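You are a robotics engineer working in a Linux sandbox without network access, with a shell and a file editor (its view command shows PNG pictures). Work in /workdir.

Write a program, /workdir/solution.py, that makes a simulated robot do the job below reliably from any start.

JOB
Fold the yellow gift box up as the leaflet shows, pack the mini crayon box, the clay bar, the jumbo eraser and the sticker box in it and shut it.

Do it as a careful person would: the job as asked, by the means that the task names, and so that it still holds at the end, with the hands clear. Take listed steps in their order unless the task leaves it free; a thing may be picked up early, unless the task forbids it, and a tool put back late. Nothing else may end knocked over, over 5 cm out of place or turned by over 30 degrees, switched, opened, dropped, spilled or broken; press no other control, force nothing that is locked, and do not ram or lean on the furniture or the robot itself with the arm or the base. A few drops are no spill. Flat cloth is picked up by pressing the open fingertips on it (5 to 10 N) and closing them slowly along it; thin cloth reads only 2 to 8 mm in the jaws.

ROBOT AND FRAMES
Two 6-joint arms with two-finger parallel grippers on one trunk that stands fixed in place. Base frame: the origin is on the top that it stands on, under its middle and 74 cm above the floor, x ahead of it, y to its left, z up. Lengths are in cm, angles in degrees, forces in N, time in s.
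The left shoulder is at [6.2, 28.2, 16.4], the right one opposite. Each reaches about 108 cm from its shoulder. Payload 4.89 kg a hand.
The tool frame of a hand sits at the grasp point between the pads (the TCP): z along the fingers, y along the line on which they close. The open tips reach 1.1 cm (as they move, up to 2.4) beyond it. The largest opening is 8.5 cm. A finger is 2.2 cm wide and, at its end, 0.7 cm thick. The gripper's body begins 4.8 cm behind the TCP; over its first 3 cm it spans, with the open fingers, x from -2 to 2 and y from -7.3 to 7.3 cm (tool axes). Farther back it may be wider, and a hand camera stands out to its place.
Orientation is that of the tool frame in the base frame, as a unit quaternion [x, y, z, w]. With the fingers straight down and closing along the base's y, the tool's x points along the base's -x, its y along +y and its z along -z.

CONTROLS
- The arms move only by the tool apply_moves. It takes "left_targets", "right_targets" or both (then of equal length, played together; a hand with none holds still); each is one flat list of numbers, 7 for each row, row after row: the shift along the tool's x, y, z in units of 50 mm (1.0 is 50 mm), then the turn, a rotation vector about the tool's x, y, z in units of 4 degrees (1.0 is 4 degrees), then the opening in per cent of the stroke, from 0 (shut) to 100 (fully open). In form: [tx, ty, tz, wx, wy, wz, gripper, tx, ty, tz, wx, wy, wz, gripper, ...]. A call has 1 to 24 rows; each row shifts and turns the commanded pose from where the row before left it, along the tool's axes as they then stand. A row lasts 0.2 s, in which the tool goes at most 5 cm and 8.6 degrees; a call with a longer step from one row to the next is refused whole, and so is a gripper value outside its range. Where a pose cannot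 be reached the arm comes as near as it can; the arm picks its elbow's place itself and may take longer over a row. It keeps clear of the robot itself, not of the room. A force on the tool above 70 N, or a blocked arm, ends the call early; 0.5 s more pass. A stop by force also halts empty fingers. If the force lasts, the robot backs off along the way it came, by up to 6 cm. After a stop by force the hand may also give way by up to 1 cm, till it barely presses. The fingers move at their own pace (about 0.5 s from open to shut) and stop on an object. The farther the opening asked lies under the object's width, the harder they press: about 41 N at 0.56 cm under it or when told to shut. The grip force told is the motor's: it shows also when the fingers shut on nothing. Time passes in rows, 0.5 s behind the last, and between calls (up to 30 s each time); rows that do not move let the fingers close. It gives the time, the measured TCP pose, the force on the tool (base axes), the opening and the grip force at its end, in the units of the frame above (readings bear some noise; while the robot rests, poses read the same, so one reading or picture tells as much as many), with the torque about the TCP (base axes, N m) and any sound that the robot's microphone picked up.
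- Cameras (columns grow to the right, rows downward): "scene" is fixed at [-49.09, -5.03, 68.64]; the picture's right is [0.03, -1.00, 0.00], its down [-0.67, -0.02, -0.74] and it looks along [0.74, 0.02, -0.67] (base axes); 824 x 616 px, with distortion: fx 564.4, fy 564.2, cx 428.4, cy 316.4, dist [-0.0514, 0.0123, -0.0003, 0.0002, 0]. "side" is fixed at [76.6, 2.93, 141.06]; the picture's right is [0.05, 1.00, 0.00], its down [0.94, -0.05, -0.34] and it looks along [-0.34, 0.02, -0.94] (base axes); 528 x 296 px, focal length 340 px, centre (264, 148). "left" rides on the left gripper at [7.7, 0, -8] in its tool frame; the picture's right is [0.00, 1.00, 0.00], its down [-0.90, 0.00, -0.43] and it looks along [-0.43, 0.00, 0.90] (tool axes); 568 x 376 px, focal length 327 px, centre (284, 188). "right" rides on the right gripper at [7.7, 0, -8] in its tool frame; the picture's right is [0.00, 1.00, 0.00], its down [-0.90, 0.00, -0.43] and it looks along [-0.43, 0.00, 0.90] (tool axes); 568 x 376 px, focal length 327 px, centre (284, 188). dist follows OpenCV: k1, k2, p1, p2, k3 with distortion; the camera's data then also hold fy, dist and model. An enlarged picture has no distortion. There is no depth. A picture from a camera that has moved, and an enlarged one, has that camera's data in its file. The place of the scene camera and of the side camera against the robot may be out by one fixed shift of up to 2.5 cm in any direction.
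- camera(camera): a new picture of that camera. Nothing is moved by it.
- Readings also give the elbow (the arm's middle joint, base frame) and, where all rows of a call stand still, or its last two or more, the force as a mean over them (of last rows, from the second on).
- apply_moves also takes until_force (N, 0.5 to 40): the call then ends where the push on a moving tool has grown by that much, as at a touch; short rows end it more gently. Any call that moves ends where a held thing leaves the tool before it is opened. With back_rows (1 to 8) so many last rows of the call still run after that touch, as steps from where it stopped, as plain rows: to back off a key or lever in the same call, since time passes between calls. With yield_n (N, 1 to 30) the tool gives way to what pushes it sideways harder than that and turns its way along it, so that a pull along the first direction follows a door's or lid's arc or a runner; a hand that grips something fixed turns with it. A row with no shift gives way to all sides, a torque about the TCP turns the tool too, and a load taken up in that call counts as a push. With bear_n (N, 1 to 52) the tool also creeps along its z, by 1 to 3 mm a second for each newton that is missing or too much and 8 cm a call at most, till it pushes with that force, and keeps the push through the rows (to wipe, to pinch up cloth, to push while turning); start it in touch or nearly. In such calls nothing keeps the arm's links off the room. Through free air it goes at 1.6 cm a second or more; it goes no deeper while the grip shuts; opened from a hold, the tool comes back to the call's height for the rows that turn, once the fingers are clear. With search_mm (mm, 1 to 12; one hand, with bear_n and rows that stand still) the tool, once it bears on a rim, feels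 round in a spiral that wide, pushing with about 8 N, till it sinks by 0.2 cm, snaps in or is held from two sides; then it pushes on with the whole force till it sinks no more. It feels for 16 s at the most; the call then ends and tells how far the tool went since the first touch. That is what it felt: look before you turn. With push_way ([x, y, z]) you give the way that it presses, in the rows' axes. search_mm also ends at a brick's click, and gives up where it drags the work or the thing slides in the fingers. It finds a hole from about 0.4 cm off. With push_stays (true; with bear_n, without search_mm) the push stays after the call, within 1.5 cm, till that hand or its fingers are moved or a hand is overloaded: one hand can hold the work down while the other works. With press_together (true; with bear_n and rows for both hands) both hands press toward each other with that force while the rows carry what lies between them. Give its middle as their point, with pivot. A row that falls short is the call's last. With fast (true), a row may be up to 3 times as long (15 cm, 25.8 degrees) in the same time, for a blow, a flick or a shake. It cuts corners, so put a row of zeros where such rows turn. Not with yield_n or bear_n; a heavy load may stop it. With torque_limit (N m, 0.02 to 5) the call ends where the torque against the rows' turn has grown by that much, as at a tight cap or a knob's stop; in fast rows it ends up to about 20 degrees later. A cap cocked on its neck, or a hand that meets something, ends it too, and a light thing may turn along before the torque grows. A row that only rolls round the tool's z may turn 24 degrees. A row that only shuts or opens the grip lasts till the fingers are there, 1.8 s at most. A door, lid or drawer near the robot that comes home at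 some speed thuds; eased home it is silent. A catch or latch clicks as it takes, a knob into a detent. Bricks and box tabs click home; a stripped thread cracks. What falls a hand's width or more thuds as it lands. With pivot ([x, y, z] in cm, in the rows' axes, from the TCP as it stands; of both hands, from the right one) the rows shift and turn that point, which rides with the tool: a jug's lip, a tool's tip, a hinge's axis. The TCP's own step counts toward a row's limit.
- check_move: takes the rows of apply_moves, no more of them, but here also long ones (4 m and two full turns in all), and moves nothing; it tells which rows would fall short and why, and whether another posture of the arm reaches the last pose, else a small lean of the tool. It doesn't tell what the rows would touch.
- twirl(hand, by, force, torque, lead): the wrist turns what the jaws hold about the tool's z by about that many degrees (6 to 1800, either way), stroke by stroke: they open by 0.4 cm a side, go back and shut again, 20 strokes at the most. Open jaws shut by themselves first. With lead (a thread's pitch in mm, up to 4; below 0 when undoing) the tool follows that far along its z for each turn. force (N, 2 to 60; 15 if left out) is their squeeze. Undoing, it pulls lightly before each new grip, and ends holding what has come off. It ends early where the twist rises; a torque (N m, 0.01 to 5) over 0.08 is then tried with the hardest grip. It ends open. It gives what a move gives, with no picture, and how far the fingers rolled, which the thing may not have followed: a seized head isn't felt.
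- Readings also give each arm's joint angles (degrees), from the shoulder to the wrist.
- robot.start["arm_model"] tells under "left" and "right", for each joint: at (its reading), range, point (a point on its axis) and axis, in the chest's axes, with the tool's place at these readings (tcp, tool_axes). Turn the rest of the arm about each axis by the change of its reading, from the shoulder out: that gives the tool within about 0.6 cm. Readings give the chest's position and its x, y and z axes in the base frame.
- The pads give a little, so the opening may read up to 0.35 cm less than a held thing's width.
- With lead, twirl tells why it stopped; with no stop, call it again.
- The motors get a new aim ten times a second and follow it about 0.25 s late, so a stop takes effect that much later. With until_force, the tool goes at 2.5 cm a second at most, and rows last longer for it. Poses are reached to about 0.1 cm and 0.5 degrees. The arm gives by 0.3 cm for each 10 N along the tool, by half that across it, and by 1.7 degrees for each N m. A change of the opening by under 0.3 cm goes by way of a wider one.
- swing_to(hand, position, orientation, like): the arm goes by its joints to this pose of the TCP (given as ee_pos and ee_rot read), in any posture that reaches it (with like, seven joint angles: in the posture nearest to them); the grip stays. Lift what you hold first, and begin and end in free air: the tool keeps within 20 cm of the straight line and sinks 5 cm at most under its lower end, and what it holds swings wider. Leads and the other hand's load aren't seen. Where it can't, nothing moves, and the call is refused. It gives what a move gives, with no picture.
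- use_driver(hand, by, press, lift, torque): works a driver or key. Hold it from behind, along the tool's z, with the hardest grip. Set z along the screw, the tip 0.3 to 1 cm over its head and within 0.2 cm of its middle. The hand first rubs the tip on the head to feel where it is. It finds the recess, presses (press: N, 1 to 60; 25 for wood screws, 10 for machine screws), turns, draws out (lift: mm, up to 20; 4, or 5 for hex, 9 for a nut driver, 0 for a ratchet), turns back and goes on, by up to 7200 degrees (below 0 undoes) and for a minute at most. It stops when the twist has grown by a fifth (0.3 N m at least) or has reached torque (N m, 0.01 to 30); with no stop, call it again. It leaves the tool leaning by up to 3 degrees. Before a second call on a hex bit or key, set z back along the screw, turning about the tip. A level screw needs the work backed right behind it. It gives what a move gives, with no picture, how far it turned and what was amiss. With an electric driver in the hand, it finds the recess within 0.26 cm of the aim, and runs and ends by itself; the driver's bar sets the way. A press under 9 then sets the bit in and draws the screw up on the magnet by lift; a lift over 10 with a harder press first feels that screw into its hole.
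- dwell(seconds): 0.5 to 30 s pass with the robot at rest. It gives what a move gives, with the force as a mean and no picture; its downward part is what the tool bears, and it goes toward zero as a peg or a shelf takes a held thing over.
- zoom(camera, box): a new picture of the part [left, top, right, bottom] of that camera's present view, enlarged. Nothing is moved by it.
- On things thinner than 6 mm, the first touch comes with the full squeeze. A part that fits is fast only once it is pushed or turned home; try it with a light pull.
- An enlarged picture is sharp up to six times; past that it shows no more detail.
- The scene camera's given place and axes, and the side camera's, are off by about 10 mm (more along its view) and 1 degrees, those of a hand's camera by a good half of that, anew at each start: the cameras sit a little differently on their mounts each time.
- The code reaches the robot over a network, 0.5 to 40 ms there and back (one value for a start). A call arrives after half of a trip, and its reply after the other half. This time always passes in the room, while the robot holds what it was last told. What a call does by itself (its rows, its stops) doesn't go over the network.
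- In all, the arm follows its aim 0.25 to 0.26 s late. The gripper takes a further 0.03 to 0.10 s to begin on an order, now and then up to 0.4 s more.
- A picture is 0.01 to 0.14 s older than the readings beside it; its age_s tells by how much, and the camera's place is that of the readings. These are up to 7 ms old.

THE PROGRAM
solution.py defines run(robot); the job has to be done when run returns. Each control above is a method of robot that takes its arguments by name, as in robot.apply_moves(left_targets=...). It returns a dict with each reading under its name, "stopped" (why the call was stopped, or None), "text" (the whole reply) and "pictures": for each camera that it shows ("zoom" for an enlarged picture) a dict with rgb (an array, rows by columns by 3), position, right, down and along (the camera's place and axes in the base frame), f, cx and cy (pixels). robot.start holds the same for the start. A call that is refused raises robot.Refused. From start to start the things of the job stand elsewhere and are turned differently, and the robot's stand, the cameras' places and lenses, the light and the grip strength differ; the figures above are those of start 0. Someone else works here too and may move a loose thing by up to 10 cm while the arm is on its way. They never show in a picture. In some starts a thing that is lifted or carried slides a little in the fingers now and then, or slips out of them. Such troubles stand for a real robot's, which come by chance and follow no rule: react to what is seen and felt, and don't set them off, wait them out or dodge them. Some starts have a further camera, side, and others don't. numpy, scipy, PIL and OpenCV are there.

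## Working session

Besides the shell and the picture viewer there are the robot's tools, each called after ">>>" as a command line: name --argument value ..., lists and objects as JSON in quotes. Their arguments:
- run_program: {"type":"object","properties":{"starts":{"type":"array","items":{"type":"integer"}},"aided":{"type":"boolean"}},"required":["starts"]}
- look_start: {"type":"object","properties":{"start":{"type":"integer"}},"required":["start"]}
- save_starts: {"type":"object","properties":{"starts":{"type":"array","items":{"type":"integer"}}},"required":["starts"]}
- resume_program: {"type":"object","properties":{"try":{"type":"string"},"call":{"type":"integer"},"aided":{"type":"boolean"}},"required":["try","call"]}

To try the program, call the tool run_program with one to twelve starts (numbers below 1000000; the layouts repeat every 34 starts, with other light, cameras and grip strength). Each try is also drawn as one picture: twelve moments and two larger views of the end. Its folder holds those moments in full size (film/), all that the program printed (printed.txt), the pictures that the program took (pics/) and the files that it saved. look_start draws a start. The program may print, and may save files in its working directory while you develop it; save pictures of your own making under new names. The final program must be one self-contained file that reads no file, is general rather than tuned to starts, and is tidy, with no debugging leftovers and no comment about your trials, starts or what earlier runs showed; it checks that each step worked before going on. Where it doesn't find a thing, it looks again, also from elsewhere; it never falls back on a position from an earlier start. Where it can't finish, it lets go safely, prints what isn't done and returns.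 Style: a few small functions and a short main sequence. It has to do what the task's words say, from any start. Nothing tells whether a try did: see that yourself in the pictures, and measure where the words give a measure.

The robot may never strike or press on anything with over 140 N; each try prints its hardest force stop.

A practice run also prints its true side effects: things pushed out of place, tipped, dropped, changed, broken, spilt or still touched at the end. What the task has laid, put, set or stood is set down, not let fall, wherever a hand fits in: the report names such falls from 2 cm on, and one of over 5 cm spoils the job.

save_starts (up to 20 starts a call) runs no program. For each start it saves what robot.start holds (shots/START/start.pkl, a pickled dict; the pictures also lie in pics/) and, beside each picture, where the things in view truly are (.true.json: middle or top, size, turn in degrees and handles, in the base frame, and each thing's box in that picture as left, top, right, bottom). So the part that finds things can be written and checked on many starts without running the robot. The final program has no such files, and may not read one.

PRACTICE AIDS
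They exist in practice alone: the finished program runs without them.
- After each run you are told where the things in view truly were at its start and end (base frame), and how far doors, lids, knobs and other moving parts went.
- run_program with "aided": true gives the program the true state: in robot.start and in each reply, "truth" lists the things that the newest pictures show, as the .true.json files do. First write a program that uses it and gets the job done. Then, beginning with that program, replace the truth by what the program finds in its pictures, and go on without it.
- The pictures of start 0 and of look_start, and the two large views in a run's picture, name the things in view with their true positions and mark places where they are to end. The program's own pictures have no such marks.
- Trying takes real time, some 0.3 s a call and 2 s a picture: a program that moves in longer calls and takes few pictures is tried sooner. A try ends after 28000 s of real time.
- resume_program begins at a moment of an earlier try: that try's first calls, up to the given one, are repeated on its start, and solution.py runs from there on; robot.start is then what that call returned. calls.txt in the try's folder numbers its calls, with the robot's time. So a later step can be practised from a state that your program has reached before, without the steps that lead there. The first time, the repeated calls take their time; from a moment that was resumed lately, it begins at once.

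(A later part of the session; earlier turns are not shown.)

```bash
cd /workdir; cat src/b_vision.py; cat t1.py; cat solution.py
```

```text
# ---------------------------------------------------------------- shapes and colours

def mirrored(half):
    return np.array(half + [(u, -v) for u, v in reversed(half)], float)


def oblong(length, width):
    return mirrored([(length / 2, width / 2), (-length / 2, width / 2)])


class Shape:
    """An anticlockwise outline at one height, and points with normals on those sides of it that show."""

    def __init__(self, outline, height, colour, shows=lambda middle: True):
        self.outline, self.height, self.colour = outline, height, colour
        points, normals = [], []
        for a, b in zip(outline, np.roll(outline, -1, axis=0)):
            length = np.linalg.norm(b - a)
            if shows((a + b) / 2):
                for along in np.arange(.6, length - .59, .6):
                    points.append([*(a + (b - a) * along / length), height])
                    normals.append([(b - a)[1] / length, (a - b)[0] / length, 0])
        self.points, self.normals = np.array(points), np.array(normals)


def yellow(rgb):
    """Above zero on the card."""
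    return (np.minimum(rgb[..., 0], rgb[..., 1]) - rgb[..., 2]) / (rgb.sum(-1) + 20) - .16


def blue(rgb):
    """Above zero on the tray."""
    return (rgb[..., 2] - rgb[..., 0]) / (rgb.sum(-1) + 20) - .09


OUTLINE = mirrored([(17.4, 8.05), (12.6, 8.3), (12.9, 8.85), (12.9, 12.2), (11.2, 13.25), (6.9, 13.25), (6.8, 13.45),
                    (-6.8, 13.45), (-6.9, 13.25), (-10.4, 13.25), (-12.3, 12.15), (-12.3, 8.85), (-12.5, 8.3),
                    (-13.1, 9.6), (-14.6, 10.9), (-16.8, 12.1), (-22.95, 12.1), (-24.4, 8.3), (-25.2, 8.3),
                    (-25.2, 7.6), (-29.15, 6.5)])
BLANK = Shape(OUTLINE, .3, yellow)
TRAY = Shape(oblong(20, 17), 1.2, blue)
FINGERS_IN_PICTURE = np.array([(228, 212), (340, 212), (355, 285), (425, 285), (530, 376), (38, 376), (143, 285), (213, 285)])


# ---------------------------------------------------------------- seeing

class View:
    """One picture of a hand camera. A mounting error is three shifts, three turns and a change of focal length."""

    def __init__(self, picture):
        self.picture = picture
        self.rgb = picture['rgb'].astype(np.float32)
        cv2.fillPoly(self.rgb, [FINGERS_IN_PICTURE], (0, 0, 0))

    def camera(self, error):
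        axes = np.array([self.picture[name] for name in ('right', 'down', 'along')], float).T
        return (self.picture['position'] + axes @ error[:3], axes @ about(error[3:6], 1),
                self.picture['f'] * (1 + error[6]), np.array([self.picture['cx'], self.picture['cy']]))

    def pixels(self, points, error):
        position, axes, focal, centre = self.camera(error)
        rays = (points - position) @ axes
        return centre + focal * rays[..., :2] / np.maximum(rays[..., 2:], 1e-3)

    def ground(self, pixels, height, error):
        position, axes, focal, centre = self.camera(error)
        rays = np.c_[(pixels - centre) / focal, np.ones(len(pixels))] @ axes.T
        return position + rays * (height - position[2]) / rays[:, 2:]

    def colours(self, points, error):
        """The colours at a two-dimensional array of points; black where they are not in view."""
        pixels = (self.pixels(points, error) - .5).astype(np.float32)
        return cv2.remap(self.rgb, pixels[..., 0], pixels[..., 1], cv2.INTER_LINEAR)


def grid(centre, radius, height, pitch):
    steps = np.arange(-radius, radius + pitch / 2, pitch)
    x, y = np.meshgrid(centre[0] + steps, centre[1] + steps)
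    return np.dstack([x, y, np.full_like(x, height)])


def best_match(votes, points, outline, margin, angles):
    """The frame at which the outline covers most votes and the band round it fewest, and its score (1 at best)."""
    pitch = points[0, 1, 0] - points[0, 0, 0]
    half = int((np.linalg.norm(outline, axis=1).max() + margin) / pitch) + 1
    band = cv2.getStructuringElement(cv2.MORPH_ELLIPSE, (2 * round(margin / pitch) + 1,) * 2)
    votes = np.pad(votes.astype(np.float32), half)
    best = (-np.inf, None)
    for angle in angles:
        inside = np.zeros((2 * half + 1,) * 2, np.uint8)
        cv2.fillPoly(inside, [np.int32(np.round((outline @ about(UP, angle)[:2, :2].T / pitch + half) * 16))], 1, shift=4)
        ring = cv2.dilate(inside, band) - inside
        scores = cv2.matchTemplate(votes, np.float32(inside / inside.sum() - ring / ring.sum()) / 2, cv2.TM_CCORR)
        _, score, _, (column, row) = cv2.minMaxLoc(scores)
        if score > best[0]:
            best = (score, Frame(*points[row, column, :2], angle))
    return best


class Eye:
    """The right hand's camera. It learns its mounting error from the flat things of known size that it sees."""

    SPREAD = np.array([.5, .5, .5, .5, .5, .5, .005])

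    def __init__(self, arm):
        self.arm, self.error, self.sightings = arm, np.zeros(7), []

    def look(self, x, y, height, yaw, tilt=14.0):
        """A picture from a camera position. At a tilt of 14 the place below shows clear of the fingers."""
        rotation = stance(yaw, yaw + 180, tilt)
        self.arm.rise()
        self.arm.travel((np.array([x, y, height]) - rotation @ [7.7, 0, -8], rotation, 0))
        self.arm.wait(.5)
        return View(self.arm.robot.camera(camera=self.arm.name)['pictures'][self.arm.name])

    def search(self, view, shape, centre, radius, angles):
        """The rough frame of a shape, or None."""
        points = grid(centre, radius + np.abs(shape.outline).max(), shape.height, .5)
        rgb = view.colours(points, self.error)
        votes = np.where(shape.colour(rgb) > 0, 1, -1) * (rgb.max(-1) > 45)
        score, frame = best_match(votes, points, shape.outline, 2, angles)
        return frame if score > .35 else None

    def edges(self, view, shape, frame, span):
        """Where the shape's sides really are in the picture: the indices of its points, and their pixels."""
        offsets = np.arange(-span - .5, span + .51, .05)
        lines = frame.world(shape.points[:, None] + offsets[:, None] * shape.normals[:, None])
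        rgb = view.colours(lines, self.error)
        level, light = shape.colour(rgb), rgb.sum(-1)
        found, places = [], []
        for i in range(len(lines)):
            steps = [k for k in range(10, len(offsets) - 11) if level[i, k] > 0 >= level[i, k + 1]
                     and level[i, k - 10:k].min() > 0 > level[i, k + 2:k + 11].max()
                     and light[i, k + 10] > .6 * light[i, k - 10]]
            if steps:
                k = min(steps, key=lambda k: abs(offsets[k]))
                found.append(i)
                places.append(lines[i, k] + (lines[i, k + 1] - lines[i, k]) * level[i, k] / (level[i, k] - level[i, k + 1]))
        return found, view.pixels(np.reshape(places, (-1, 3)), self.error)

    @staticmethod
    def misfit(sighting, pose, error):
        shape, traces = sighting
        return np.concatenate([((Frame(*pose).local(view.ground(pixels, shape.height, error)) - shape.points[found])
                                * shape.normals[found]).sum(1) for view, found, pixels in traces]) / .15

    def fit(self, views, shape, frame, learn=False):
        """The exact frame of a shape from a rough one, or None if it is not there."""
        for span in (1.6, .8, .4):
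            sighting = (shape, [(view, *self.edges(view, shape, frame, span)) for view in views])
            if sum(len(found) for _, found, _ in sighting[1]) < .3 * len(shape.points):
                return None
            known = (self.sightings if learn else []) + [(sighting, frame.pose)]
            before, spread = (np.zeros(7), self.SPREAD) if learn else (self.error, self.SPREAD * 1e-3)

            def residuals(x):
                misfits = [self.misfit(seen, pose, before + x[:7] * spread)
                           for (seen, _), pose in zip(known, x[7:].reshape(-1, 3))]
                return np.concatenate([x[:7], *(.5 * m / (1 + m * m) ** .25 for m in misfits)])

            x = least_squares(residuals, np.r_[(self.error - before) / spread, np.ravel([pose for _, pose in known])]).x
            self.error, frame = before + x[:7] * spread, Frame(*x[-3:])
        if learn:
            self.sightings = self.sightings[-3:] + [(sighting, frame.pose)]
        return frame
from util import *
import time
exec(open('src/a_base.py').read()+open('src/b_vision.py').read())
np.set_printoptions(precision=2,suppress=True,linewidth=200)
res=[]
for s in (20,25,21,33,6,19,29,44):
    V=[View(loadpic(f)) for f in sorted(glob.glob(f'runs/039_start{s}/pics/*_right.png'))[-5:]]; T=json.load(open(f'runs/039_start{s}/truth.json'))
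    e=Eye(None); t=T['blue goods tray']; tt=np.r_[t['centre'][:2],t['yaw']]; t=T['yellow gift box']; tb=np.r_[t['centre'][:2],t['yaw']-90]
    t0=time.time(); f=e.search(V[0],TRAY,(38,-8),35,range(0,180,4)); d=f.pose-tt; d[2]=wrap(d[2],0,180); print(s,'tray',d,end=' ')
    f=e.fit([V[0],V[4]],TRAY,f,True); d=f.pose-tt; d[2]=wrap(d[2],0,180); print(d,e.error,round(time.time()-t0,1))
    e=Eye(None)
    t0=time.time(); f=e.search(V[1],BLANK,(15,15),25,range(-150,210,4)); print('   blank',f.pose-tb,end=' ')
    f=e.fit(V[1:2],BLANK,f,True); print(f.pose-tb,end=' '); e.sightings=[]
    f=e.fit(V[1:4],BLANK,f,True); print(f.pose-tb,e.error*[1,1,1,1,1,1,100],round(time.time()-t0,1))
    sg=e.sightings[-1][0]; m=e.misfit(sg,f.pose,e.error)*.15; idx=np.concatenate([x[1] for x in sg[1]]); res.append((idx,m))
idx=np.concatenate([r[0] for r in res]); m=np.concatenate([r[1] for r in res]); P=BLANK.points[idx]; N=BLANK.normals[idx]
key=[(round(n[0],2),round(abs(n[1]),2),int(np.digitize(p[0],[-25,-12.4,-6.85,6.85,12.95]))) for p,n in zip(P,N)]
for k in sorted(set(key),key=lambda k:k[2]):
    x=m[[q==k for q in key]]; print(k,len(x),round(np.median(x),2),round(x.std(),2),end=' | ')
exec(open('/workdir/lib.py').read())
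import json
def run(robot):
    b=Bot(robot); T={}
    def view(x,y,z,yaw,h='right'):
        R=Rz(yaw)@DOWN@Rax([0,1,0],25.5); b.travel(h,np.array([x,y,z])-R@[7.7,0,-8],R,0)
        for t in robot.camera(camera=h).get('truth',[]): T[t['name']]=t
    view(39,-10,46,-90); view(20,12,48,-50)
    t=T['yellow gift box']; a=t['yaw']-90
    view(24,14,40,a-90); view(26,8,40,a+90)
    t=T['blue goods tray']; view(*t['centre'][:2],27,30)
    json.dump(T,open('truth.json','w'))
```

```bash
cd /workdir; cat lib.py
```

```text
import numpy as np, cv2, time
from scipy.spatial.transform import Rotation as Rot
exec(open('/workdir/kin.py').read().split("if __name__")[0])
np.set_printoptions(precision=2,suppress=True,linewidth=160)
def Rax(v,a): v=np.array(v,float); return Rot.from_rotvec(v/np.linalg.norm(v)*np.radians(a)).as_matrix()
def Rz(a): return Rax([0,0,1],a)
def cs(a): return np.array([np.cos(np.radians(a)),np.sin(np.radians(a))])
DOWN=np.diag([-1.,1,-1]); UP=np.array([0,0,1.])
OTHER={'left':'right','right':'left'}
def tiplen(g): return float(np.interp(g,[0,15,30,50,75,100],[2.39,2.45,2.4,2.22,1.79,1.1]))
def ori(yaw,lean_to=0,lean=0):
    c,s=cs(lean_to); return Rax([-s,c,0],lean)@Rz(yaw)@DOWN
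class Bot:
    def __init__(s,robot):
        s.r=robot; s.last=robot.start; s.cmd={}; s.grip={}
        for h in ('left','right'):
            s.cmd[h]=s.pose(h); s.grip[h]=min(100,max(0,s.last[h+'_finger_gap']/8.5*100))
            if s.grip[h]<12: s.grip[h]=0
    def pose(s,h): return np.array(s.last[h+'_ee_pos']),Rot.from_quat(s.last[h+'_ee_rot']).as_matrix()
    def force(s,h): return np.array(s.last[h+'_ft_force'])
    def play(s,h,path,step=4.5,turn=8.0,**kw):
        rows=[]; poses=[]; P,R=s.cmd[h]; g=s.grip[h]
        for w in path:
            p=P if w[0] is None else np.array(w[0],float); Q=R if w[1] is None else w[1]
            if len(w)>2 and w[2] is not None: g=w[2]
            rv=Rot.from_matrix(R.T@Q).as_rotvec()
            k=max(1,int(np.ceil(np.linalg.norm(p-P)/step-1e-6)),int(np.ceil(np.degrees(np.linalg.norm(rv))/turn-1e-6))); d=(p-P)/k
            for j in range(k):
                rows.append([*(R.T@d/5),*(np.degrees(rv/k)/4),g]); P,R=P+d,R@Rot.from_rotvec(rv/k).as_matrix(); poses.append((P,R))
        for a in range(0,len(rows),24):
            b=min(len(rows),a+24)
            s.last=s.r.apply_moves(**{h+'_targets':[float(x) for r in rows[a:b] for x in r]},**kw)
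            s.cmd[h]=poses[b-1]; s.grip[h]=rows[b-1][6]
            odd=[f'{k}: {v}' for k,v in s.last.items() if 'reach' in k or 'sound' in k or 'heard' in k or 'clear' in k]
            if any(w in s.last['text'] for w in ('click','thud','crack')): odd.append([l for l in s.last['text'].split('\n') if any(w in l for w in ('click','thud','crack'))])
            if s.last['stopped'] and 'as much as was asked' not in s.last['stopped']: odd.append(s.last['stopped'])
            if odd: print('!!',h,f"t{s.last['time']:.0f}",str(odd)[:330])
            if b==len(rows) and np.linalg.norm(s.force(h))<1.6: s.cmd[h]=s.pose(h)
            if s.last['stopped'] or kw.get('bear_n') or kw.get('yield_n') or any('reach' in k for k in s.last):
                s.cmd[h]=s.pose(h)
                if not kw.get('bear_n') or s.last['stopped']: break
        return s.last
    def go(s,h,p=None,R=None,g=None,**kw): return s.play(h,[(p,R,g)],**kw)
    def shift(s,h,d,**kw): return s.go(h,s.cmd[h][0]+d,**kw)
    def travel(s,h,p,R,g=None):
        q0=ik(h,*s.cmd[h]); q1=ik(h,p,R); p0=s.cmd[h][0]
        if q1 is None or (q1<LIM[:,0]).any() or (q1>LIM[:,1]).any(): print('!! limits',h,q1)
        n=int(np.ceil(max(np.abs(q1-q0).max()/7,np.linalg.norm(p-p0)/4,1)))
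        return s.play(h,[(p0+(p-p0)*t,fk(h,q0+(q1-q0)*t)[1],g) for t in np.arange(1,n+1)/n])
    def press(s,h,n,stay=True):
        return s.play(h,[(None,None)]*4,bear_n=n,push_stays=stay,push_way=list(s.cmd[h][1].T@-UP))
HOME={'left':(np.array([42,30,20.]),ori(-60)),'right':(np.array([40,-18,20.]),ori(60))}
class Fr:
    def __init__(s,b,x,y,a): s.b=b; s.o=np.array([x,y,0.]); s.a=a; s.M=Rz(a)
    def w(s,p,R,g=0,off=(0,0,0)):
        R=s.M@R; return (s.o+s.M@np.array(p,float)-R@(np.array(off,float)+[0,0,tiplen(g)]),R,g)
    def go(s,h,p,R,g=0,off=(0,0,0),**kw): return s.b.play(h,[s.w(p,R,g,off)],**kw)
    def path(s,h,ps,R,g=0,off=(0,0,0),**kw): return s.b.play(h,[s.w(p,R,g,off) for p in ps],**kw)
    def over(s,h,p,R,g=0,off=(0,0,0),z=9):
        b=s.b; rise(b,h,z); b.travel(h,*s.w([p[0],p[1],max(z,p[2])],R,g,off)); return s.go(h,p,R,g,off,step=3)
    def tip(s,h,off=(0,0,0)):
        p,R=s.b.pose(h); return s.M.T@(p+R@(np.array(off,float)+[0,0,tiplen(s.b.grip[h])])-s.o)
    def F(s,h): return s.M.T@s.b.force(h)
def rise(b,h,z):
    p,R=b.cmd[h]; dz=z-(p+R[:,2]*2.4)[2]
    if dz>0.3: b.shift(h,[0,0,dz])
def home(b,h,z=10): rise(b,h,z); b.travel(h,*HOME[h])
def low_corner(R):
    return np.array([1.1*np.sign(-R[2,0])*(abs(R[2,0])>.02),.42*np.sign(-R[2,1])*(abs(R[2,1])>.02),0])
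def hold(f,h,p,R,n=30,z=9,top=0.3):
    o=low_corner(R); f.over(h,[p[0],p[1],top+0.7],R,0,o,z=z)
    f.go(h,[p[0],p[1],top-0.8],R,0,o,until_force=2,step=0.25); f.b.press(h,n,n>0)
SH={'left side':'Ls','right side':'Rs','left front ear':'Lfe','right front ear':'Rfe','left back ear':'Lbe','right back ear':'Rbe','front wall':'F','wall top':'T','inner wall':'I','back wall':'B','lid':'Lid','left lid wing':'Lw','right lid wing':'Rw'}
def state(b,tag='',cams=('scene',),zoom=True):
    T={}
    for c in cams:
        r=b.r.camera(camera=c)
        for t in r.get('truth',[]): T[t['name']]=t
    t=T.get('yellow gift box')
    if tag is not None: print('##',tag,(t['centre'],t['yaw']-90,t['tilt']) if t else '',' '.join(f"{SH.get(k[16:],k[16:])}={v['now']:.0f}" for k,v in T.items() if 'now' in v and abs(v['now'])>1.5))
    return T
def locate(b,cams=('side',)):
    t=state(b,None,cams)['yellow gift box']; return Fr(b,t['centre'][0],t['centre'][1],t['yaw']-90)
def snap(b,c,cam='scene',half=20):
    p=b.r.start['pictures'][cam] if cam in b.r.start.get('pictures',{}) else b.r.camera(camera=cam)['pictures'][cam]
    d=np.array(c)-p['position']; z=d@p['along']; x=p['cx']+p['f']*(d@p['right'])/z; y=p['cy']+p['f']*(d@p['down'])/z; w=p['f']*half/z
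    H,W=p['rgb'].shape[:2]
    return b.r.zoom(camera=cam,box=[int(max(0,x-w)),int(max(0,y-w*.75)),int(min(W,x+w)),int(min(H,y+w*.75))])
# ---- primitives
def drag(f,h,to):
    b=f.b; R=ori(0); hold(f,h,[0,-3],R,n=12)
    d=np.r_[to,0]-f.o; b.shift(h,d*1.2,bear_n=12,step=1.0); rise(b,h,6)
def turn(f,h,by):
    b=f.b; s=np.sign(by); R=ori(0); o=(0,.42*s,0)
    f.over(h,[15.3,-s*9.2,0.8],R,0,o); f.go(h,[15.3,-s*9.2,0.12],R,0,o,step=0.25)
    c=np.array([-13,0,0.]); f.b.play(h,[f.w(c+Rz(t)@([15.3,-s*8.1,0.12]-c),Rz(t)@R,0,o) for t in np.linspace(0,by,int(abs(by)/2)+2)])
    b.shift(h,f.M@Rz(by)@[0,-s*.6,0]); rise(b,h,6)
def flap_point(hinge,inward,r,t,n=0.0):
    """point at radius r of a flap folded by t degrees, n behind its mid-plane"""
    c,s=cs(t); i=np.r_[cs(inward),0]
    return np.r_[hinge,0.15]+i*(-r*c-n*s)+UP*(r*s-n*c)
def edge_lift(f,h,hinge,inward,L,to=55,pre=0.5,yaw=None):
    b=f.b; R=ori(inward); o=(-1.1,0,0); i=np.r_[cs(inward),0]
    P=lambda r,t: flap_point(hinge,inward,r,t,0.11)
    f.over(h,P(L+0.7,0)+[0,0,0.8],R,0,o); f.go(h,P(L+0.7,0)+[0,0,0.15],R,0,o,step=0.25)
    bias=(P(L+0.7,0)+[0,0,0.15]-f.tip(h,o))*UP
    f.go(h,P(L+0.6,0)+bias,R,0,o)
    r=f.go(h,P(L-0.7,0)+bias,R,0,o,until_force=2.5,step=0.12)
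    e=(f.tip(h,o)-P(L,0))@i; print('edge',round(e,2),f.tip(h,o),bool(r['stopped']))
    P2=lambda r,t: P(r,t)+i*e+bias
    b.go(h,*f.w(P2(L-0.1,0),R,0,o))
    f.path(h,[P2(L-pre*.6,0),P2(L-pre,0)]+[P2(L-pre,t) for t in np.linspace(3,to,int(to/6)+1)],R,0,o)
    print('lift F',f.F(h))
    f.path(h,[P2(L+0.3,to),P2(L+1.2,to*.8),P2(L+1.2,to*.4),P2(L+1,10)],R,0,o,step=0.8)
    return e
def over_fold(f,h,hinge,inward,L,to,lean=15):
    R=ori(inward,inward+180,lean); o=(-1.1,0,0); P=lambda r,t,n=0.15: flap_point(hinge,inward,r,t,n)
    ps=[P(L+0.9,0)*[1,1,0]+[0,0,0.8]]
    for t in range(20,76,8):
        p=P(L,t); d=min(1.2,p[2]-0.8); ps.append(p-UP*d+np.r_[cs(inward),0]*d*np.tan(np.radians(lean)))
    ps+=[P(L-1.1,t) for t in np.linspace(82,to,9)]
    f.path(h,ps+[ps[-1]],R,0,o)
    print('fold F',f.F(h),f.tip(h,o)-ps[-1])
    f.path(h,[P(L-1.1,t) for t in np.linspace(to,65,6)]+[P(L+2,60)],R,0,o)
def ear(f,h,su,sv,to,yaw,z=0.85,r=3.8,dw=6,lean=13,dbg=0):
    def P(t):
        c,s=cs(t); e=np.array([su*c,-sv*s,0]); n=np.array([su*s,sv*c,0])
        R=ori(yaw,np.degrees(np.arctan2(n[1],n[0])),lean); V=ori(yaw)
        q=V@[1.1*np.sign(-n@V[:,0]),.42*np.sign(-n@V[:,1]),0]
        return np.array([su*6.8,sv*8.8,z])+e*r+n*(0.15-n@q),R
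    p,R=P(0); f.over(h,p+[0,sv*1.5,0.7],R); f.go(h,p+[0,sv*1,0],R,step=0.5)
    if dbg:
        for t in np.linspace(0,to,11): f.go(h,*P(t)); state(f.b,f'{t} {f.F(h)}',(h,'side'))
    else: f.b.play(h,[f.w(*P(t)) for t in np.linspace(0,to,16)])
    f.b.r.dwell(seconds=dw); print('ear F',f.F(h))
    f.b.play(h,[f.w(*P(t)) for t in np.linspace(to,70,6)])
def raise_flap(f,h,hinge,inward,L,lift=72,to=145,dw=7):
    b=f.b; R=ori(inward); o=(-1.1,0,0); i=np.r_[cs(inward),0]; e=0
    P=lambda r,t,n=0.08: flap_point(hinge,inward,r,t,n)+i*e
    for pre in (0.45,0.55,0.65):
        f.over(h,P(L+1.2,0)+[0,0,1.0],R,0,o,z=9 if pre<.5 else 1)
        f.path(h,[P(L+1.2,0)+[0,0,.3],P(L+0.8,0)+[0,0,.15]],R,0,o,step=0.3)
        f.go(h,P(L+0.4,0),R,0,o,step=0.2)
        for r in L-np.array([.3,.6,.9]):
            f.go(h,P(r,0),R,0,o,step=0.15); F=-f.F(h)@i
            if F>4: break
        e+=(f.tip(h,o)-P(L,0))@i; s_=f'edge {e:.2f} z{f.tip(h,o)[2]:.2f} F{F:.0f}'
        f.path(h,[P(L-pre,0)]+[P(L-pre,t) for t in np.linspace(3,lift,int(lift/6)+1)],R,0,o)
        F=f.F(h); print(s_,'lift F',F,round(pre,2))
        f.path(h,[P(L+0.5,lift),P(L+1.2,lift*.7),P(L+1.2,lift*.3)],R,0,o)
        if np.linalg.norm(F)>4: break
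    Q=lambda r,t: P(r,t,0.15)
    f.path(h,[Q(L,t)-UP*1.1 for t in range(26,78,10)]+[Q(L-1.1,t) for t in np.linspace(84,to,8)],R,0,o); b.r.dwell(seconds=dw)
    print('fold F',f.F(h))
    f.path(h,[Q(L-1.1,t) for t in np.linspace(to,65,5)],R,0,o)
    return e
def wrap(a,c=0,m=360): return (a-c+m/2)%m-m/2+c
def slide_tray(b,c,yaw,to):
    n=wrap(yaw,45,90); half=10 if abs(wrap(n-yaw,0,180))<45 else 8.5; h='right'
    f=Fr(b,c[0],c[1],n); R=ori(wrap(n+90,30,180)-n); g=28
    f.over(h,[half-.2,0,1.8],R,g); f.go(h,[half-.2,0,.65],R,g,step=.5); b.go(h,g=0); print('rim',b.last[h+'_finger_gap'])
    d=np.r_[np.array(to)-c[:2],0]; b.shift(h,d+[0,0,.03],step=2); b.go(h,g=g); rise(b,h,8)
def place(b,C=(30,6),A=25):
    for k in range(8):
        f=locate(b); da=A-f.a; d=np.array(C)-f.o[:2]; print('at',f.o,round(f.a,1))
        if np.linalg.norm(d)>8: drag(f,'right',np.array(C))
        elif abs(da)>6: home(b,'right'); turn(f,'left',da); home(b,'left')
        elif np.linalg.norm(d)>1.5: drag(f,'right',np.array(C))
        else: return f
        home(b,'right')
    return locate(b)
def front_up(f,h,dbg=0):
    b=f.b; e=raise_flap(f,h,[12.0,0],180,5.3,to=100,dw=3); state(b,'lifted',('side',h))
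    def W(F,a,r=2.7,g=0):
        p=np.array([7.15,0.15])+4.8*cs(F)+r*cs(a); return f.w([p[0]-e,0,p[1]],ori(-90,0,90-a),g)
    rise(b,h,8); b.travel(h,*W(0,62,8,42)); b.play(h,[W(0,62,2.7,42)],step=1.5); b.play(h,[W(0,62)]*2)
    state(b,f"pinch {b.last[h+'_finger_gap']} {f.F(h)}",('side',h))
    for F in range(15,91,15):
        b.play(h,[W(F-7,62+(F-7)*.48),W(F,62+F*.48)]); state(b,f'{F} {f.F(h)}',('side',h))
    b.r.dwell(seconds=5)
    b.play(h,[W(F,105) for F in (80,70,60)]); b.play(h,[W(60,105,2.7,42)]); b.play(h,[W(60,105,7,42)]); state(b,'rel',('side',h))
def jaw(f,u,z,tilt,w=5):
    """inner finger's pad edge at (u,z); hand leaning outward"""
    R=ori(-90,0,tilt); g=w/8.5*100; return f.w([u,0,z],R,g,(0,-w/2*np.sign(R[0,1]),0))
def front_roll(f,h):
    b=f.b; b.travel(h,*jaw(f,12.5,11,35))
    for w in [(11.5,6.8,35),(8,7.2,35),(5.5,7.2,35),(3.8,6.7,35),(3.3,5.2,30),(3.7,3.3,20),(4.4,2.2,10),(4.5,1.4,3),(5,1.4,0),(5.5,1.6,0),(6,1.8,0),(6.4,1.9,0),(6.7,1.9,0)]:
        b.play(h,[jaw(f,*w)],step=.6,turn=4); state(b,str(w)+str(f.F(h)),('side',h,OTHER[h]))
    b.play(h,[jaw(f,5,1.9,0)]); state(b,'back',('side',h,OTHER[h])); rise(b,h,10); state(b,'end',('side',h,OTHER[h]))

def lock(f,h):
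    b=f.b
    def W(tilt,w,z,g=0):
        R=ori(-90,0,tilt); return f.w([7.3+3.5*max(0,np.sin(np.radians(-tilt))),0,z],R,g,(0,w/2*np.sign(R[0,1]),0))
    b.play(h,[W(0,3.2,1.2,38)],step=.5); b.play(h,[W(-12,3.6,1.25,42)],step=.5,turn=4)
    b.play(h,[W(-12,2.8,1.25)]*3)
    for t in (-8,-4,0): b.play(h,[W(t,b.last[h+'_finger_gap'],1.35)]*2,turn=4)
    print('lock gap',b.last[h+'_finger_gap'])
    b.go(h,g=30); rise(b,h,8)
def side_grip(f,tip,pitch,g=0,a=7.6,c=2.0):
    """pose of the right hand on the -v side wall with the tray tipped by tip about the back hinge"""
    co,s=cs(tip); p=[-7.15+a*co-c*s,-8.65,0.15+a*s+c*co]
    return f.w(p,ori(180,0,pitch-tip),g)
def take_side(f,tip,pitch):
    b=f.b; h='right'; p,R,g=side_grip(f,tip,pitch,40); rise(b,h,9+tip/8)
    b.travel(h,p-R[:,2]*8,R,g); b.go(h,p,R,step=2); b.play(h,[side_grip(f,tip,pitch)]*2); print('side gap',b.last[h+'_finger_gap'],f.F(h))
def leave_side(f):
    b=f.b; h='right'; b.go(h,g=40); b.shift(h,-b.cmd[h][1][:,2]*8)
def lid_point(B,Ld,d,n=0.15):
    a=B+Ld; return flap_point([-7.15,0],0,4.85,B)+np.array([-d*cs(a)[0]-n*cs(a)[1],0,d*cs(a)[1]-n*cs(a)[0]])
def shut(f,dbg=0):
    b=f.b; h='left'; o=(-1.1,0,0); R=Rax([1,0,0],15)@ori(180,0,22)
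    def S(t): state(b,f"{t} {f.F(h)} {f.F('right')}",('side','left','right'))
    f.over('right',[6.4,-5.5,6.4],R,0,o,z=10); f.go('right',[6.4,-5.5,4.7],R,0,o,until_force=2,step=.25); b.press('right',18); print(f.tip('right',o))
    V=np.array([0,3.5,0]); J=lambda p,lean,w: f.w(p+V,ori(-90,0,lean),w/8.5*100,(0,-w/2*np.sign(ori(-90)[0,1]),0))
    edge=lambda a: lid_point(a-(a-40)*.1,(a-40)*.1,13.2)+[-.3,0,-1.6]
    rise(b,h,19); b.travel(h,*J(edge(40)+[-2,0,9],-15,0)); b.play(h,[J(edge(40)+[-2,0,0],-15,0)],step=3)
    b.play(h,[J(edge(a),-15-(a-40)*.3,0) for a in np.linspace(40,90,8)]+[J(lid_point(90,Ld,11.3,.4),-35,0) for Ld in (12,24,36,46)]+[J(lid_point(90,54,11.3),-36,0)]); S('up')
    w=3.5
    b.play(h,[J(lid_point(90,54,11.3),-36,x) for x in np.linspace(0,w,6)]); S('open')
    def T(Ld,t,q=2.3):
        x,y=q*cs(t)[0]+.15*cs(t)[1],q*cs(t)[1]-.15*cs(t)[0]+.15; k=np.sqrt(w*w-y*y)
        return J(lid_point(90,Ld,13.2+x-k),np.degrees(np.arctan2(y,k))-90+Ld,w)
    for Ld,t in ((54,45),(55,60),(57,75),(60,90),(64,103),(70,103),(73,103),(76,103)):
        b.play(h,[T(Ld,t)],step=1,turn=5); S((Ld,t))
    for Ld,lean in ((77,10),(82,-10),(90,-10)):
        b.play(h,[J(lid_point(90,Ld,10.3),lean,w)],step=1,turn=5); S((Ld,lean))
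    b.press(h,8,False); S('pressed'); b.r.dwell(seconds=8); rise(b,'right',10); S('right off'); rise(b,h,12); S('left off')
```

View /workdir/start0/pics/000_scene.png

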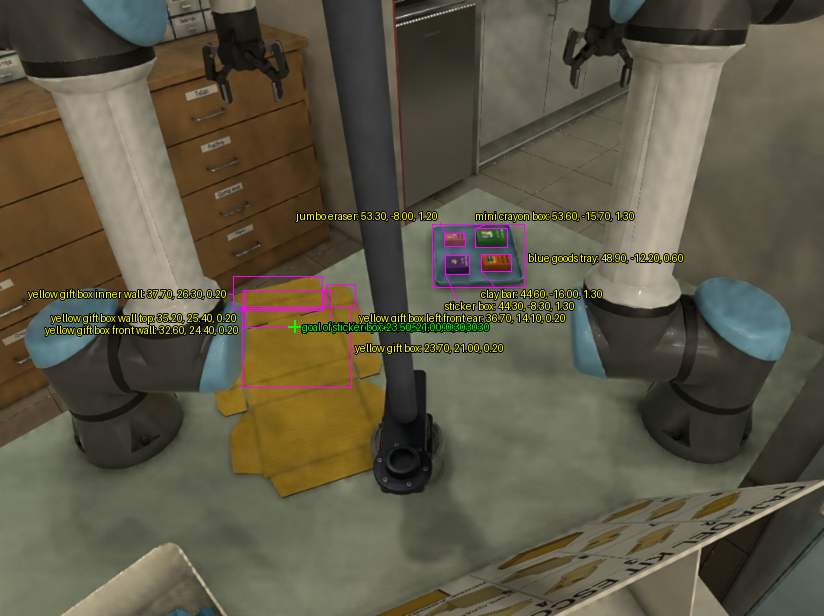

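```bash
cd /workdir; cat util.py mont.py lay.py kin.py; ls runs | tail -30; ls runs/038_start0; cat runs/038_start0/printed.txt; ls runs/037_start0; cat runs/037_start0/printed.txt; cat runs/033_start0/printed.txt
```

```text
import pickle,json,glob,os,cv2,numpy as np
def load(s):
    d=pickle.load(open(f'shots/{s}/start.pkl','rb'))
    T={}
    for f in glob.glob(f'shots/{s}/pics/*.true.json'):
        for t in json.load(open(f))['things']: T[t['name']]=t
    return d,T
def loadpic(path):
    p=json.load(open(path.replace('.png','.json'))); 
    for k in ('position','right','down','along','dist'):
        if k in p: p[k]=np.array(p[k],float)
    p['rgb']=cv2.imread(path)[:,:,::-1].copy(); return p
def project(p,X):
    d=np.asarray(X,float)-p['position']
    z=d@p['along']; z=np.where(z>1e-3,z,1e-3); x=d@p['right']/z; y=d@p['down']/z
    if p.get('dist') is not None:
        k1,k2,p1,p2,k3=p['dist']; r=np.minimum(x*x+y*y,2); g=1+k1*r+k2*r*r+k3*r**3
        x,y=x*g+2*p1*x*y+p2*(r+2*x*x),y*g+p1*(r+2*y*y)+2*p2*x*y
    return np.stack([p['f']*x+p['cx'],p.get('fy',p['f'])*y+p['cy']],-1)
def ortho(p,c,ang,ur,vr,res,z=0.3):
    """columns: u along ang; rows: -v"""
    a=np.radians(ang); u=np.arange(ur[0],ur[1],1/res); v=np.arange(vr[1],vr[0],-1/res)
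    U,V=np.meshgrid(u,v)
    X=np.stack([c[0]+U*np.cos(a)-V*np.sin(a),c[1]+U*np.sin(a)+V*np.cos(a),np.full_like(U,z)],-1)
    q=project(p,X).astype(np.float32)
    return cv2.remap(p['rgb'],q[...,0]-.5,q[...,1]-.5,cv2.INTER_LINEAR)
import sys
from PIL import Image
d=sys.argv[1]; a=[Image.open(f'runs/{d}/pics/{n}.png').convert('RGB') for n in sys.argv[2:]]
a=[i.resize((int(i.width*376/i.height),376)) for i in a]
n=3; rows=[a[i:i+n] for i in range(0,len(a),n)]
im=Image.new('RGB',(max(sum(i.width for i in r) for r in rows),376*len(rows)))
for k,r in enumerate(rows):
    x=0
    for i in r: im.paste(i,(x,376*k)); x+=i.width
im.save('/tmp/a.png')
from util import *
H=[(17.3,0),(17.3,8.0),(12.6,8.2),(11.95,8.8),(7.15,8.8),(7.15,8.85),(12.65,8.85),(12.65,12.2),(11.3,13.25),(6.8,13.4),(-6.8,13.4),(-11,13.25),(-12.2,12.2),(-12.2,8.8),(-12.5,8.2),(-13.5,10),(-18.5,12.1),(-24.3,12.1),(-24.9,8.3),(-25.2,7.5),(-29.1,7.2),(-29.1,0)]
O=np.array(H+[(u,-v) for u,v in H[::-1]])
def R(a): a=np.radians(a); return np.array([[np.cos(a),-np.sin(a)],[np.sin(a),np.cos(a)]])
ims=[]
for s in range(34):
    d,T=load(s); im=np.full((300,300,3),255,np.uint8); px=lambda P:np.int32(np.c_[(55-np.array(P)[:,1])*2.9,(75-np.array(P)[:,0])*2.9])
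    t=T.get('yellow gift box'); y=T.get('blue goods tray')
    if t: cv2.fillPoly(im,[px(O@R(t['yaw']-90).T+t['centre'][:2])],(0,200,240))
    if y: cv2.fillPoly(im,[px(np.array([[-1,-1],[1,-1],[1,1],[-1,1]])*y['size'][:2]/2@R(y['yaw']).T+y['centre'][:2])],(200,120,50))
    for c,r in (((0,0),5.5),((6,42),7.5),((6,-42),7.5)): cv2.circle(im,tuple(px([c])[0].tolist()),int(r*2.9),(0,0,0),1)
    E=np.array([[.743,-.669],[.669,.743]])
    cv2.polylines(im,[px(np.array([[-40,36],[49,36],[49,-40]])@E)],False,(0,0,255),1)
    cv2.polylines(im,[px(O@R(25).T+[30,6])],True,(0,150,0),1)
    cv2.putText(im,str(s),(3,14),0,.5,(0,0,0)); cv2.rectangle(im,(0,0),(299,299),(0,0,0)); ims.append(im)
ims+=[ims[0]*0]*2
cv2.imwrite('/tmp/a.png',np.vstack([np.hstack(ims[i:i+6]) for i in range(0,36,6)]))
import numpy as np
from scipy.spatial.transform import Rotation as Rot
def _r(v,a): return Rot.from_rotvec(np.array(v,float)*np.radians(a)).as_matrix()
LIM=np.array([[-170,170],[-95,112],[2,164],[-66,273],[-170,170],[-175,175]],float)
# left arm at zero: upper arm up, forearm up ; right arm is the mirror image in y
def fk(h,q):
    """q: 6 angles. returns tcp,R,points"""
    q1,q2,q3,q4,q5,q6=q
    A=_r([0,0,-1],q1); b=np.array([6,42,16.4])
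    sh=b+A@[0,-13.8,0]; B=A@_r([0,1,0],q2)
    e0=sh+B@[0,0,42.5]; e1=e0+A@[0,13.1,0]; C=B@_r([0,1,0],q3)
    w1=e1+C@[0,0,39.2]; w2=w1+A@[0,-12.7,0]; D=C@_r([0,-1,0],q4)
    w3=w2+D@[10,0,0]; E=D@_r([1,0,0],q5-90); F=E@_r([0,0,1],q6)
    R=F@np.diag([-1.,1,-1]); fl=w3+R[:,2]*10; tcp=w3+R[:,2]*24.2
    P=np.array([b,sh,e0,e1,w1,w2,w3,fl,tcp])
    if h=='right':
        M=np.diag([1.,-1,1]); P=P@M; R=M@R@M
    return P[-1],R,P
def ik(h,p,R,flip=False):
    p=np.array(p,float)
    if h=='right':
        M=np.diag([1.,-1,1]); p=M@p; R=M@R@M
    w=p-R[:,2]*24.2-[6,42,16.4]; r=np.hypot(w[0],w[1]); off=13.4
    if r<off+1e-6: return None
    a=np.arctan2(w[1],w[0])+np.arcsin(off/r)
    A=_r([0,0,1],np.degrees(a)); F=A.T@R@np.diag([-1.,1,-1]); z=F[:,2]
    t=np.arcsin(np.clip(-z[1],-1,1)); pit=np.arctan2(z[0],z[2])
    if flip: t=np.pi-t; pit+=np.pi
    q5=(np.degrees(t)+90+180)%360-180
    D=_r([0,1,0],np.degrees(pit)); G=(D@_r([1,0,0],np.degrees(t))).T@F; q6=np.degrees(np.arctan2(G[1,0],G[0,0]))
    u=A.T@w-D@[10,0,0]; L=np.hypot(u[0],u[2]); c=(L*L-42.5**2-39.2**2)/(2*42.5*39.2)
    if abs(c)>1: return None
    q3=np.arccos(c); q2=np.arctan2(u[0],u[2])-np.arctan2(39.2*np.sin(q3),42.5+39.2*np.cos(q3))
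    q4=(np.degrees(q2+q3-pit)+76)%360-76
    return np.array([-np.degrees(a),np.degrees(q2),np.degrees(q3),q4,q5,q6])
if __name__=='__main__':
    from util import *
    np.set_printoptions(precision=2,suppress=True)
    for s in range(3):
        d,T=load(s)
        for h in('left','right'):
            q=np.delete(d['arm_model'][h]['at'],2); p,R,P=fk(h,q)
            print(p-d[h+'_ee_pos'],(P[3]-d[h+'_elbow']),ik(h,d[h+'_ee_pos'],Rot.from_quat(d[h+'_ee_rot']).as_matrix())-q)
    print(ik('right',[38.94,-6.3,28.06],Rot.from_quat([0.952, 0.306, -0.001, -0.002]).as_matrix()))
017_start12
018_start12
019_start0
020_start0
021_start0
022_start0
023_start0
024_start0
025_start0
026_start0
027_start0
028_start0
029_start0
030_start0
031_start0
032_start0
033_start0
034_start0
035_start0
036_start0
037_start0
038_start0
039_start19
039_start20
039_start21
039_start25
039_start29
039_start33
039_start44
039_start6
calls.txt
film
film.png
pics
printed.txt
solution.py
[ 6.61 -5.36  5.32]
## up [-0.76 -0.26  0.  ] [ 1.21 -0.43 17.7 ] ([42.4, -1.4, 0.4], -19.0, 2) Lid=53 lid flap=60 T=93 Rw=92 F=89 I=86 Lw=90 Ls=90 Rs=90 Rbe=90 B=90 Rfe=90
## open [-1.26 -0.64  0.5 ] [ 2.17  0.75 17.6 ] ([42.4, -1.4, 0.4], -19.0, 2) lid flap=60 T=93 Lid=53 F=90 I=86 Rw=92 Lw=90 Ls=90 Rfe=90 Rs=90 Rbe=90
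## (54, 45) [ 0.16 -0.16 -0.1 ] [ 1.23  0.11 17.  ] ([42.4, -1.4, 0.3], -19.0, 1) lid flap=60 T=93 F=89 I=86 Lid=52 Rw=92 Lw=90 Ls=90 Rfe=90 Rs=90 Lbe=90
## (55, 60) [0.59 1.05 0.9 ] [-0.44  0.06 17.9 ] ([42.4, -1.4, 0.2], -19.0, 1) lid flap=64 T=93 F=89 I=86 Lid=53 Rw=92 Lw=90 Ls=90 Rfe=90 Rs=90 Lbe=90
## (57, 75) [0.71 1.94 1.5 ] [-2.51 -1.92 18.2 ] ([42.4, -1.4, 0.2], -19.0, 0) lid flap=76 T=93 F=89 I=86 Lid=58 Rw=92 Lw=90 Ls=90 Rfe=90 Rs=90 Rbe=90
## (60, 90) [1.29 0.87 1.7 ] [-1.73 -1.44 18.6 ] ([42.4, -1.4, 0.2], -19.0, 0) lid flap=79 T=93 F=89 I=86 Lid=67 Rw=92 Lw=90 Ls=90 Rfe=90 Rs=90 Rbe=90
## (64, 103) [1.86 0.75 2.2 ] [-2.14 -1.16 19.3 ] ([42.4, -1.4, 0.2], -19.0, 0) lid flap=91 T=93 F=89 I=86 Lid=70 Rw=92 Rfe=90 Lw=90 Ls=90 Rs=90 Rbe=89
## (70, 103) [ 1.84 -0.11  1.3 ] [-1.81  0.33 18.6 ] ([42.4, -1.4, 0.2], -19.0, 0) lid flap=93 T=93 F=89 I=86 Lid=74 Rfe=90 Rw=91 Lw=89 Ls=90 Rs=90 Rbe=89
## (73, 103) [2.02 0.59 1.5 ] [-1.61 -0.55 18.7 ] ([42.4, -1.4, 0.2], -19.0, 0) lid flap=94 T=93 Rfe=90 F=89 Lid=77 I=86 Rw=91 Lw=89 Ls=90 Rs=90 Rbe=89
## (76, 103) [ 2.56 -0.07  1.2 ] [-1.49  0.02 19.3 ] ([42.3, -1.4, 0.2], -19.0, 0) lid flap=95 T=93 Rfe=90 I=86 F=89 Lid=80 Rw=91 Lw=89 Rs=90 Ls=90 Rbe=89
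## (77, 10) [-0.03 -0.54 -0.3 ] [-0.4  -0.98 18.  ] ([42.3, -1.4, 0.2], -19.0, 0) lid flap=92 T=93 Lid=80 F=89 Rfe=90 I=86 Rw=91 Lw=89 Rs=90 Ls=90 Rbe=89
## (82, -10) [ 0.92 -0.21  0.4 ] [-0.03  0.09 17.5 ] ([42.3, -1.4, 0.2], -19.0, 0) lid flap=92 T=93 Lid=85 Rfe=90 F=89 I=86 Rw=91 Rs=90 Lw=89 Ls=90 Rbe=89
## (90, -10) [ 0.19 -0.25  0.  ] [-0.34 -0.54 18.5 ] ([42.3, -1.4, 0.2], -19.0, 0) T=93 lid flap=87 Rfe=90 I=86 Lid=93 F=89 Rw=91 Rs=90 Ls=90 Lw=89 Rbe=89
## pressed [-0.35 -0.22  6.9 ] [-1.16 -1.24 18.6 ] ([42.3, -1.4, 0.2], -19.0, 0) T=93 Rfe=90 I=86 lid flap=84 F=89 Lid=95 Rw=91 Rs=90 Ls=90 Lw=89 Rbe=90
## right off [-1.56  0.84  6.4 ] [-0.32  0.63  0.  ] ([42.4, -1.4, 0.2], -19.0, 0) T=93 Rfe=90 I=86 lid flap=84 F=89 Lid=95 Rw=91 Rs=90 Rbe=90 Ls=90 Lw=89
## left off [ 0.15  0.48 -0.5 ] [-0.22 -0.6  -0.2 ] ([42.4, -1.4, 0.2], -19.0, 0) T=93 F=89 I=86 lid flap=84 Lid=95 Rfe=90 Ls=90 Lw=89 Rw=91 Rs=90 Rbe=89
## end ([42.4, -1.4, 0.2], -19.0, 0) Ls=90 Lw=89 T=93 Lbe=89 Lid=95 I=86 F=89 lid flap=84 B=88
calls.txt
film
film.png
pics
printed.txt
solution.py
edge -0.13 z0.01 F13 lift F [-6.41 -0.78  7.3 ] 0.45
fold F [-3.77  0.15  1.5 ]
## tuck [-0.69 -0.14 -0.7 ] ([40.4, -0.7, 4.9], -20.0, 41) lid flap=70 Lw=90 B=41 Lbe=90 Rw=92 Rbe=90 Ls=90 Rs=90 T=93 I=86
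side gap 0.27 [ 0.13 -0.06  0.  ]
## rel [-0.65 -0.87  0.  ] ([42.3, -1.5, 0.2], -19.0, 0) Ls=90 T=93 Lbe=90 Lw=90 I=86 F=89 Rw=92 B=40
[ 7.15 -5.45  4.94]
## up [-0.51 -0.07  0.8 ] [ 0.92  0.1  18.4 ] ([42.4, -1.5, 0.3], -19.0, 1) lid flap=60 T=93 Rw=92 F=89 Lid=6 I=86 Ls=90 Lw=90 Lbe=90 Rbe=90 Rfe=90
## (45, 10, 6.5) [-1.4   0.37  0.2 ] [ 0.65  1.18 18.1 ] ([42.4, -1.4, 0.3], -19.0, 1) lid flap=60 T=93 F=89 I=86 Lid=43 Rw=92 Lw=90 Ls=90 Rfe=90 Rs=90 Lbe=90
## (52, 15, 5) [-4.34  0.94  2.4 ] [ 1.96 -0.17 19.  ] ([42.4, -1.4, 0.3], -20.0, 1) lid flap=64 T=93 F=89 I=86 Lw=90 Lid=48 Rw=92 Ls=90 Rfe=90 Rs=90 Lbe=90
## (58, 25, 3.6) [-7.1   1.89  3.4 ] [ 0.25  0.19 17.9 ] ([42.5, -1.4, 0.2], -20.0, 0) lid flap=77 T=93 F=89 I=86 Lid=50 Lw=90 Rw=92 Ls=90 Rfe=90 Rs=90 Lbe=94
## (64, 32, 3.0) [-6.23  3.35  8.  ] [ 1.64  0.46 18.  ] ([42.6, -1.4, 0.2], -20.0, 0) lid flap=81 T=93 F=89 I=86 Lw=90 Lid=54 Rw=92 Ls=90 Rfe=90 Rs=90 Lbe=97
## (70, 37, 2.9) [-16.45   6.92  33.4 ] [ 5.3  -1.88 17.6 ] ([42.6, -1.4, 0.2], -20.0, 1) lid flap=83 T=93 F=89 I=86 Lw=90 Lid=56 Rw=92 Rfe=90 Ls=90 Rs=90 Lbe=101
## (73, 39, 2.9) [-16.55   4.77  36.2 ] [14.48 -2.74 13.2 ] ([42.7, -1.4, 0.1], -21.0, 0) lid flap=80 T=93 F=89 I=86 Lid=58 Rw=92 Lw=90 Rfe=90 Ls=90 Rs=90 Rbe=99
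## (76, 41, 2.9) [-21.92   3.45  43.  ] [18.59 -2.38 15.2 ] ([42.7, -1.4, 0.1], -21.0, 0) lid flap=81 T=93 F=89 I=86 Lid=61 Rw=92 Rfe=90 Lw=90 Ls=90 Rs=90 Rbe=92
## (77, 20, 2.9) [-10.99   2.14  15.1 ] [20.44 -4.07 18.  ] ([42.2, -1.0, 0.1], -23.0, 0) lid flap=49 T=93 F=89 I=86 Rfe=90 Lid=72 Rw=92 Lw=89 Ls=90 Rs=90 Rbe=89
!! left t534 ['stopped in row 4 (left hand): the held thing left the tool; the commanded pose is now the measured one']
## (80, 0, 2.9) [-0.1   0.28  0.9 ] [ 0.19  0.38 -1.  ] ([39.2, -0.4, 0.2], -21.0, 0) lid flap=-6 T=93 F=89 I=86 Rfe=90 Lid=81 Lw=88 Rw=91 Ls=90 Rs=90 Rbe=90 Lbe=90
## (85, -10, 2.9) [ 0.57 -0.12  0.4 ] [-0.09 -0.35  0.  ] ([39.1, -0.4, 0.2], -21.0, 0) lid flap=-16 T=93 Rfe=90 F=89 I=86 Lid=86 Rw=91 Lw=88 Rs=90 Ls=90 Rbe=90
## (90, -10, 2.9) [-1.71  0.36  8.8 ] [ 1.66 -1.44 -2.8 ] ([39.2, -0.2, 0.2], -23.0, 0) lid flap=-19 T=93 Rfe=90 F=89 I=86 Lid=89 Rw=91 Rs=90 Lw=88 Ls=90 Rbe=90
## pressed [-2.76  1.27  9.3 ] [ 1.4 -1.  -2. ] ([39.2, -0.2, 0.2], -23.0, 0) lid flap=-19 T=93 Rfe=90 F=89 I=86 Lid=89 Rw=91 Rs=90 Lw=88 Ls=90 Rbe=90
## right off [-1.14  0.56 10.4 ] [ 0.04 -0.41 -0.5 ] ([39.5, 0.4, 0.2], -29.0, 0) lid flap=-40 T=93 Rfe=90 F=89 I=86 Lid=91 Rw=91 Rs=90 Lw=88 Ls=90 Rbe=90 B=90
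## left off [ 0.82 -0.24  0.1 ] [-0.16  0.16  0.1 ] ([39.8, 0.7, 0.2], -32.0, 0) lid flap=-2 T=93 F=89 I=86 Rfe=90 Lid=71 Rw=91 Lw=88 Ls=90 Rs=90 B=85 Rbe=89
## end [-0.53 -0.61  0.6 ] ([39.8, 0.7, 0.2], -32.0, 0) Lw=88 Rw=91 Ls=90 T=93 F=89 I=86 Lbe=89 Lid=52
## touch [-0.36  0.46 -0.9 ] [6.74 4.48 5.26] ([30.4, 6.5, 0.1], 21.0, 0) T=76 I=103 F=90 Rs=89 Ls=89 Lfe=90
!! left t289 ['heard: click, click', ['heard: click, click']]
## 8 [-1.95  3.    8.5 ] [6.77 4.44 5.2 ] ([30.4, 6.5, 0.1], 21.0, 0) T=80 I=99 F=90 Rs=89 Ls=89 Lfe=90
## 16 [-2.86  3.99 16.3 ] [6.77 4.44 5.17] ([30.4, 6.5, 0.1], 21.0, 0) T=81 I=98 F=90 Rs=89 Ls=89 Lfe=90
## 25 [-3.94  5.37 24.4 ] [6.78 4.43 5.09] ([30.4, 6.5, 0.1], 21.0, 0) T=86 I=93 F=89 Rs=89 Ls=89 Lfe=90
_finger_force: 33.1
right_joint angles: [61.3, 23.7, 0.0, 134.5, 183.0, 109.2, -53.4]
right_elbow: [13.72, -26.92, 55.38]
left joints allow a turn about the tool's z of: [40.0, -300.0]
chest position: [-0.03, -0.01, 16.39]
chest axes: [[1.0, 0.0, 0.0005], [0.0, 1.0, 0.0001], [-0.0005, -0.0001, 1.0]]
## up [-0.47  0.18  0.4 ] [6.81 4.56 6.12] ([30.4, 6.5, 0.1], 21.0, 0) T=86 I=93 F=89 Rs=89 Ls=89 Lfe=90
## touch [-0.31 -0.52  0.6 ] [ 6.85 -4.49  5.14] ([30.4, 6.5, 0.1], 21.0, 0) Lfe=90 T=86 I=93 F=89 Ls=89 Rs=89
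## 8 [-2.82 -1.49  7.4 ] [ 6.85 -4.49  5.12] ([30.4, 6.5, 0.1], 21.0, 0) Lfe=90 T=86 I=93 F=89 Ls=89 Rs=89
## 16 [-3.72  0.36 15.6 ] [ 6.85 -4.49  5.11] ([30.4, 6.5, 0.1], 21.0, 0) Lfe=90 T=86 I=93 F=89 Ls=89 Rs=89
## 25 [-4.98  4.05 24.4 ] [ 6.86 -4.49  5.08] ([30.4, 6.5, 0.1], 21.0, 0) Lfe=90 T=87 I=92 F=89 Ls=89 Rs=89
_finger_force: 33.1
right_joint angles: [61.3, 23.7, 0.0, 134.5, 183.0, 109.2, -53.5]
right_elbow: [13.72, -26.92, 55.38]
left joints allow a turn about the tool's z of: [50.0, -300.0]
chest position: [-0.03, -0.01, 16.39]
chest axes: [[1.0, 0.0, 0.0005], [0.0, 1.0, 0.0001], [-0.0005, -0.0001, 1.0]]
## up [ 0.27 -0.96 -0.5 ] [ 6.88 -4.33  6.06] ([30.4, 6.5, 0.1], 21.0, 0) T=87 Lfe=90 I=92 F=89 Rs=89 Ls=89
## hold [-1.72  1.94 22.4 ] [ 2.28 -0.05  2.22] ([30.4, 6.5, 0.3], 21.0, 1) T=95 I=85 F=90 Lfe=90 Rs=90 Ls=90
ear F [-0.87 -0.31  0.1 ]
## ear [-0.82  0.1   0.2 ] [-9.39 -5.58  0.77] ([30.5, 6.4, 0.2], 21.0, 1) Lbe=92 T=95 I=85 F=90 Rs=90 Ls=90
ear F [ 0.21 -0.29 -0.6 ]
## ear [-0.17 -0.15 -0.3 ] [-9.3   5.75  0.75] ([30.5, 6.4, 0.2], 21.0, 0) Rbe=92 T=95 I=85 F=90 Rs=90 Ls=90 Lbe=92
```

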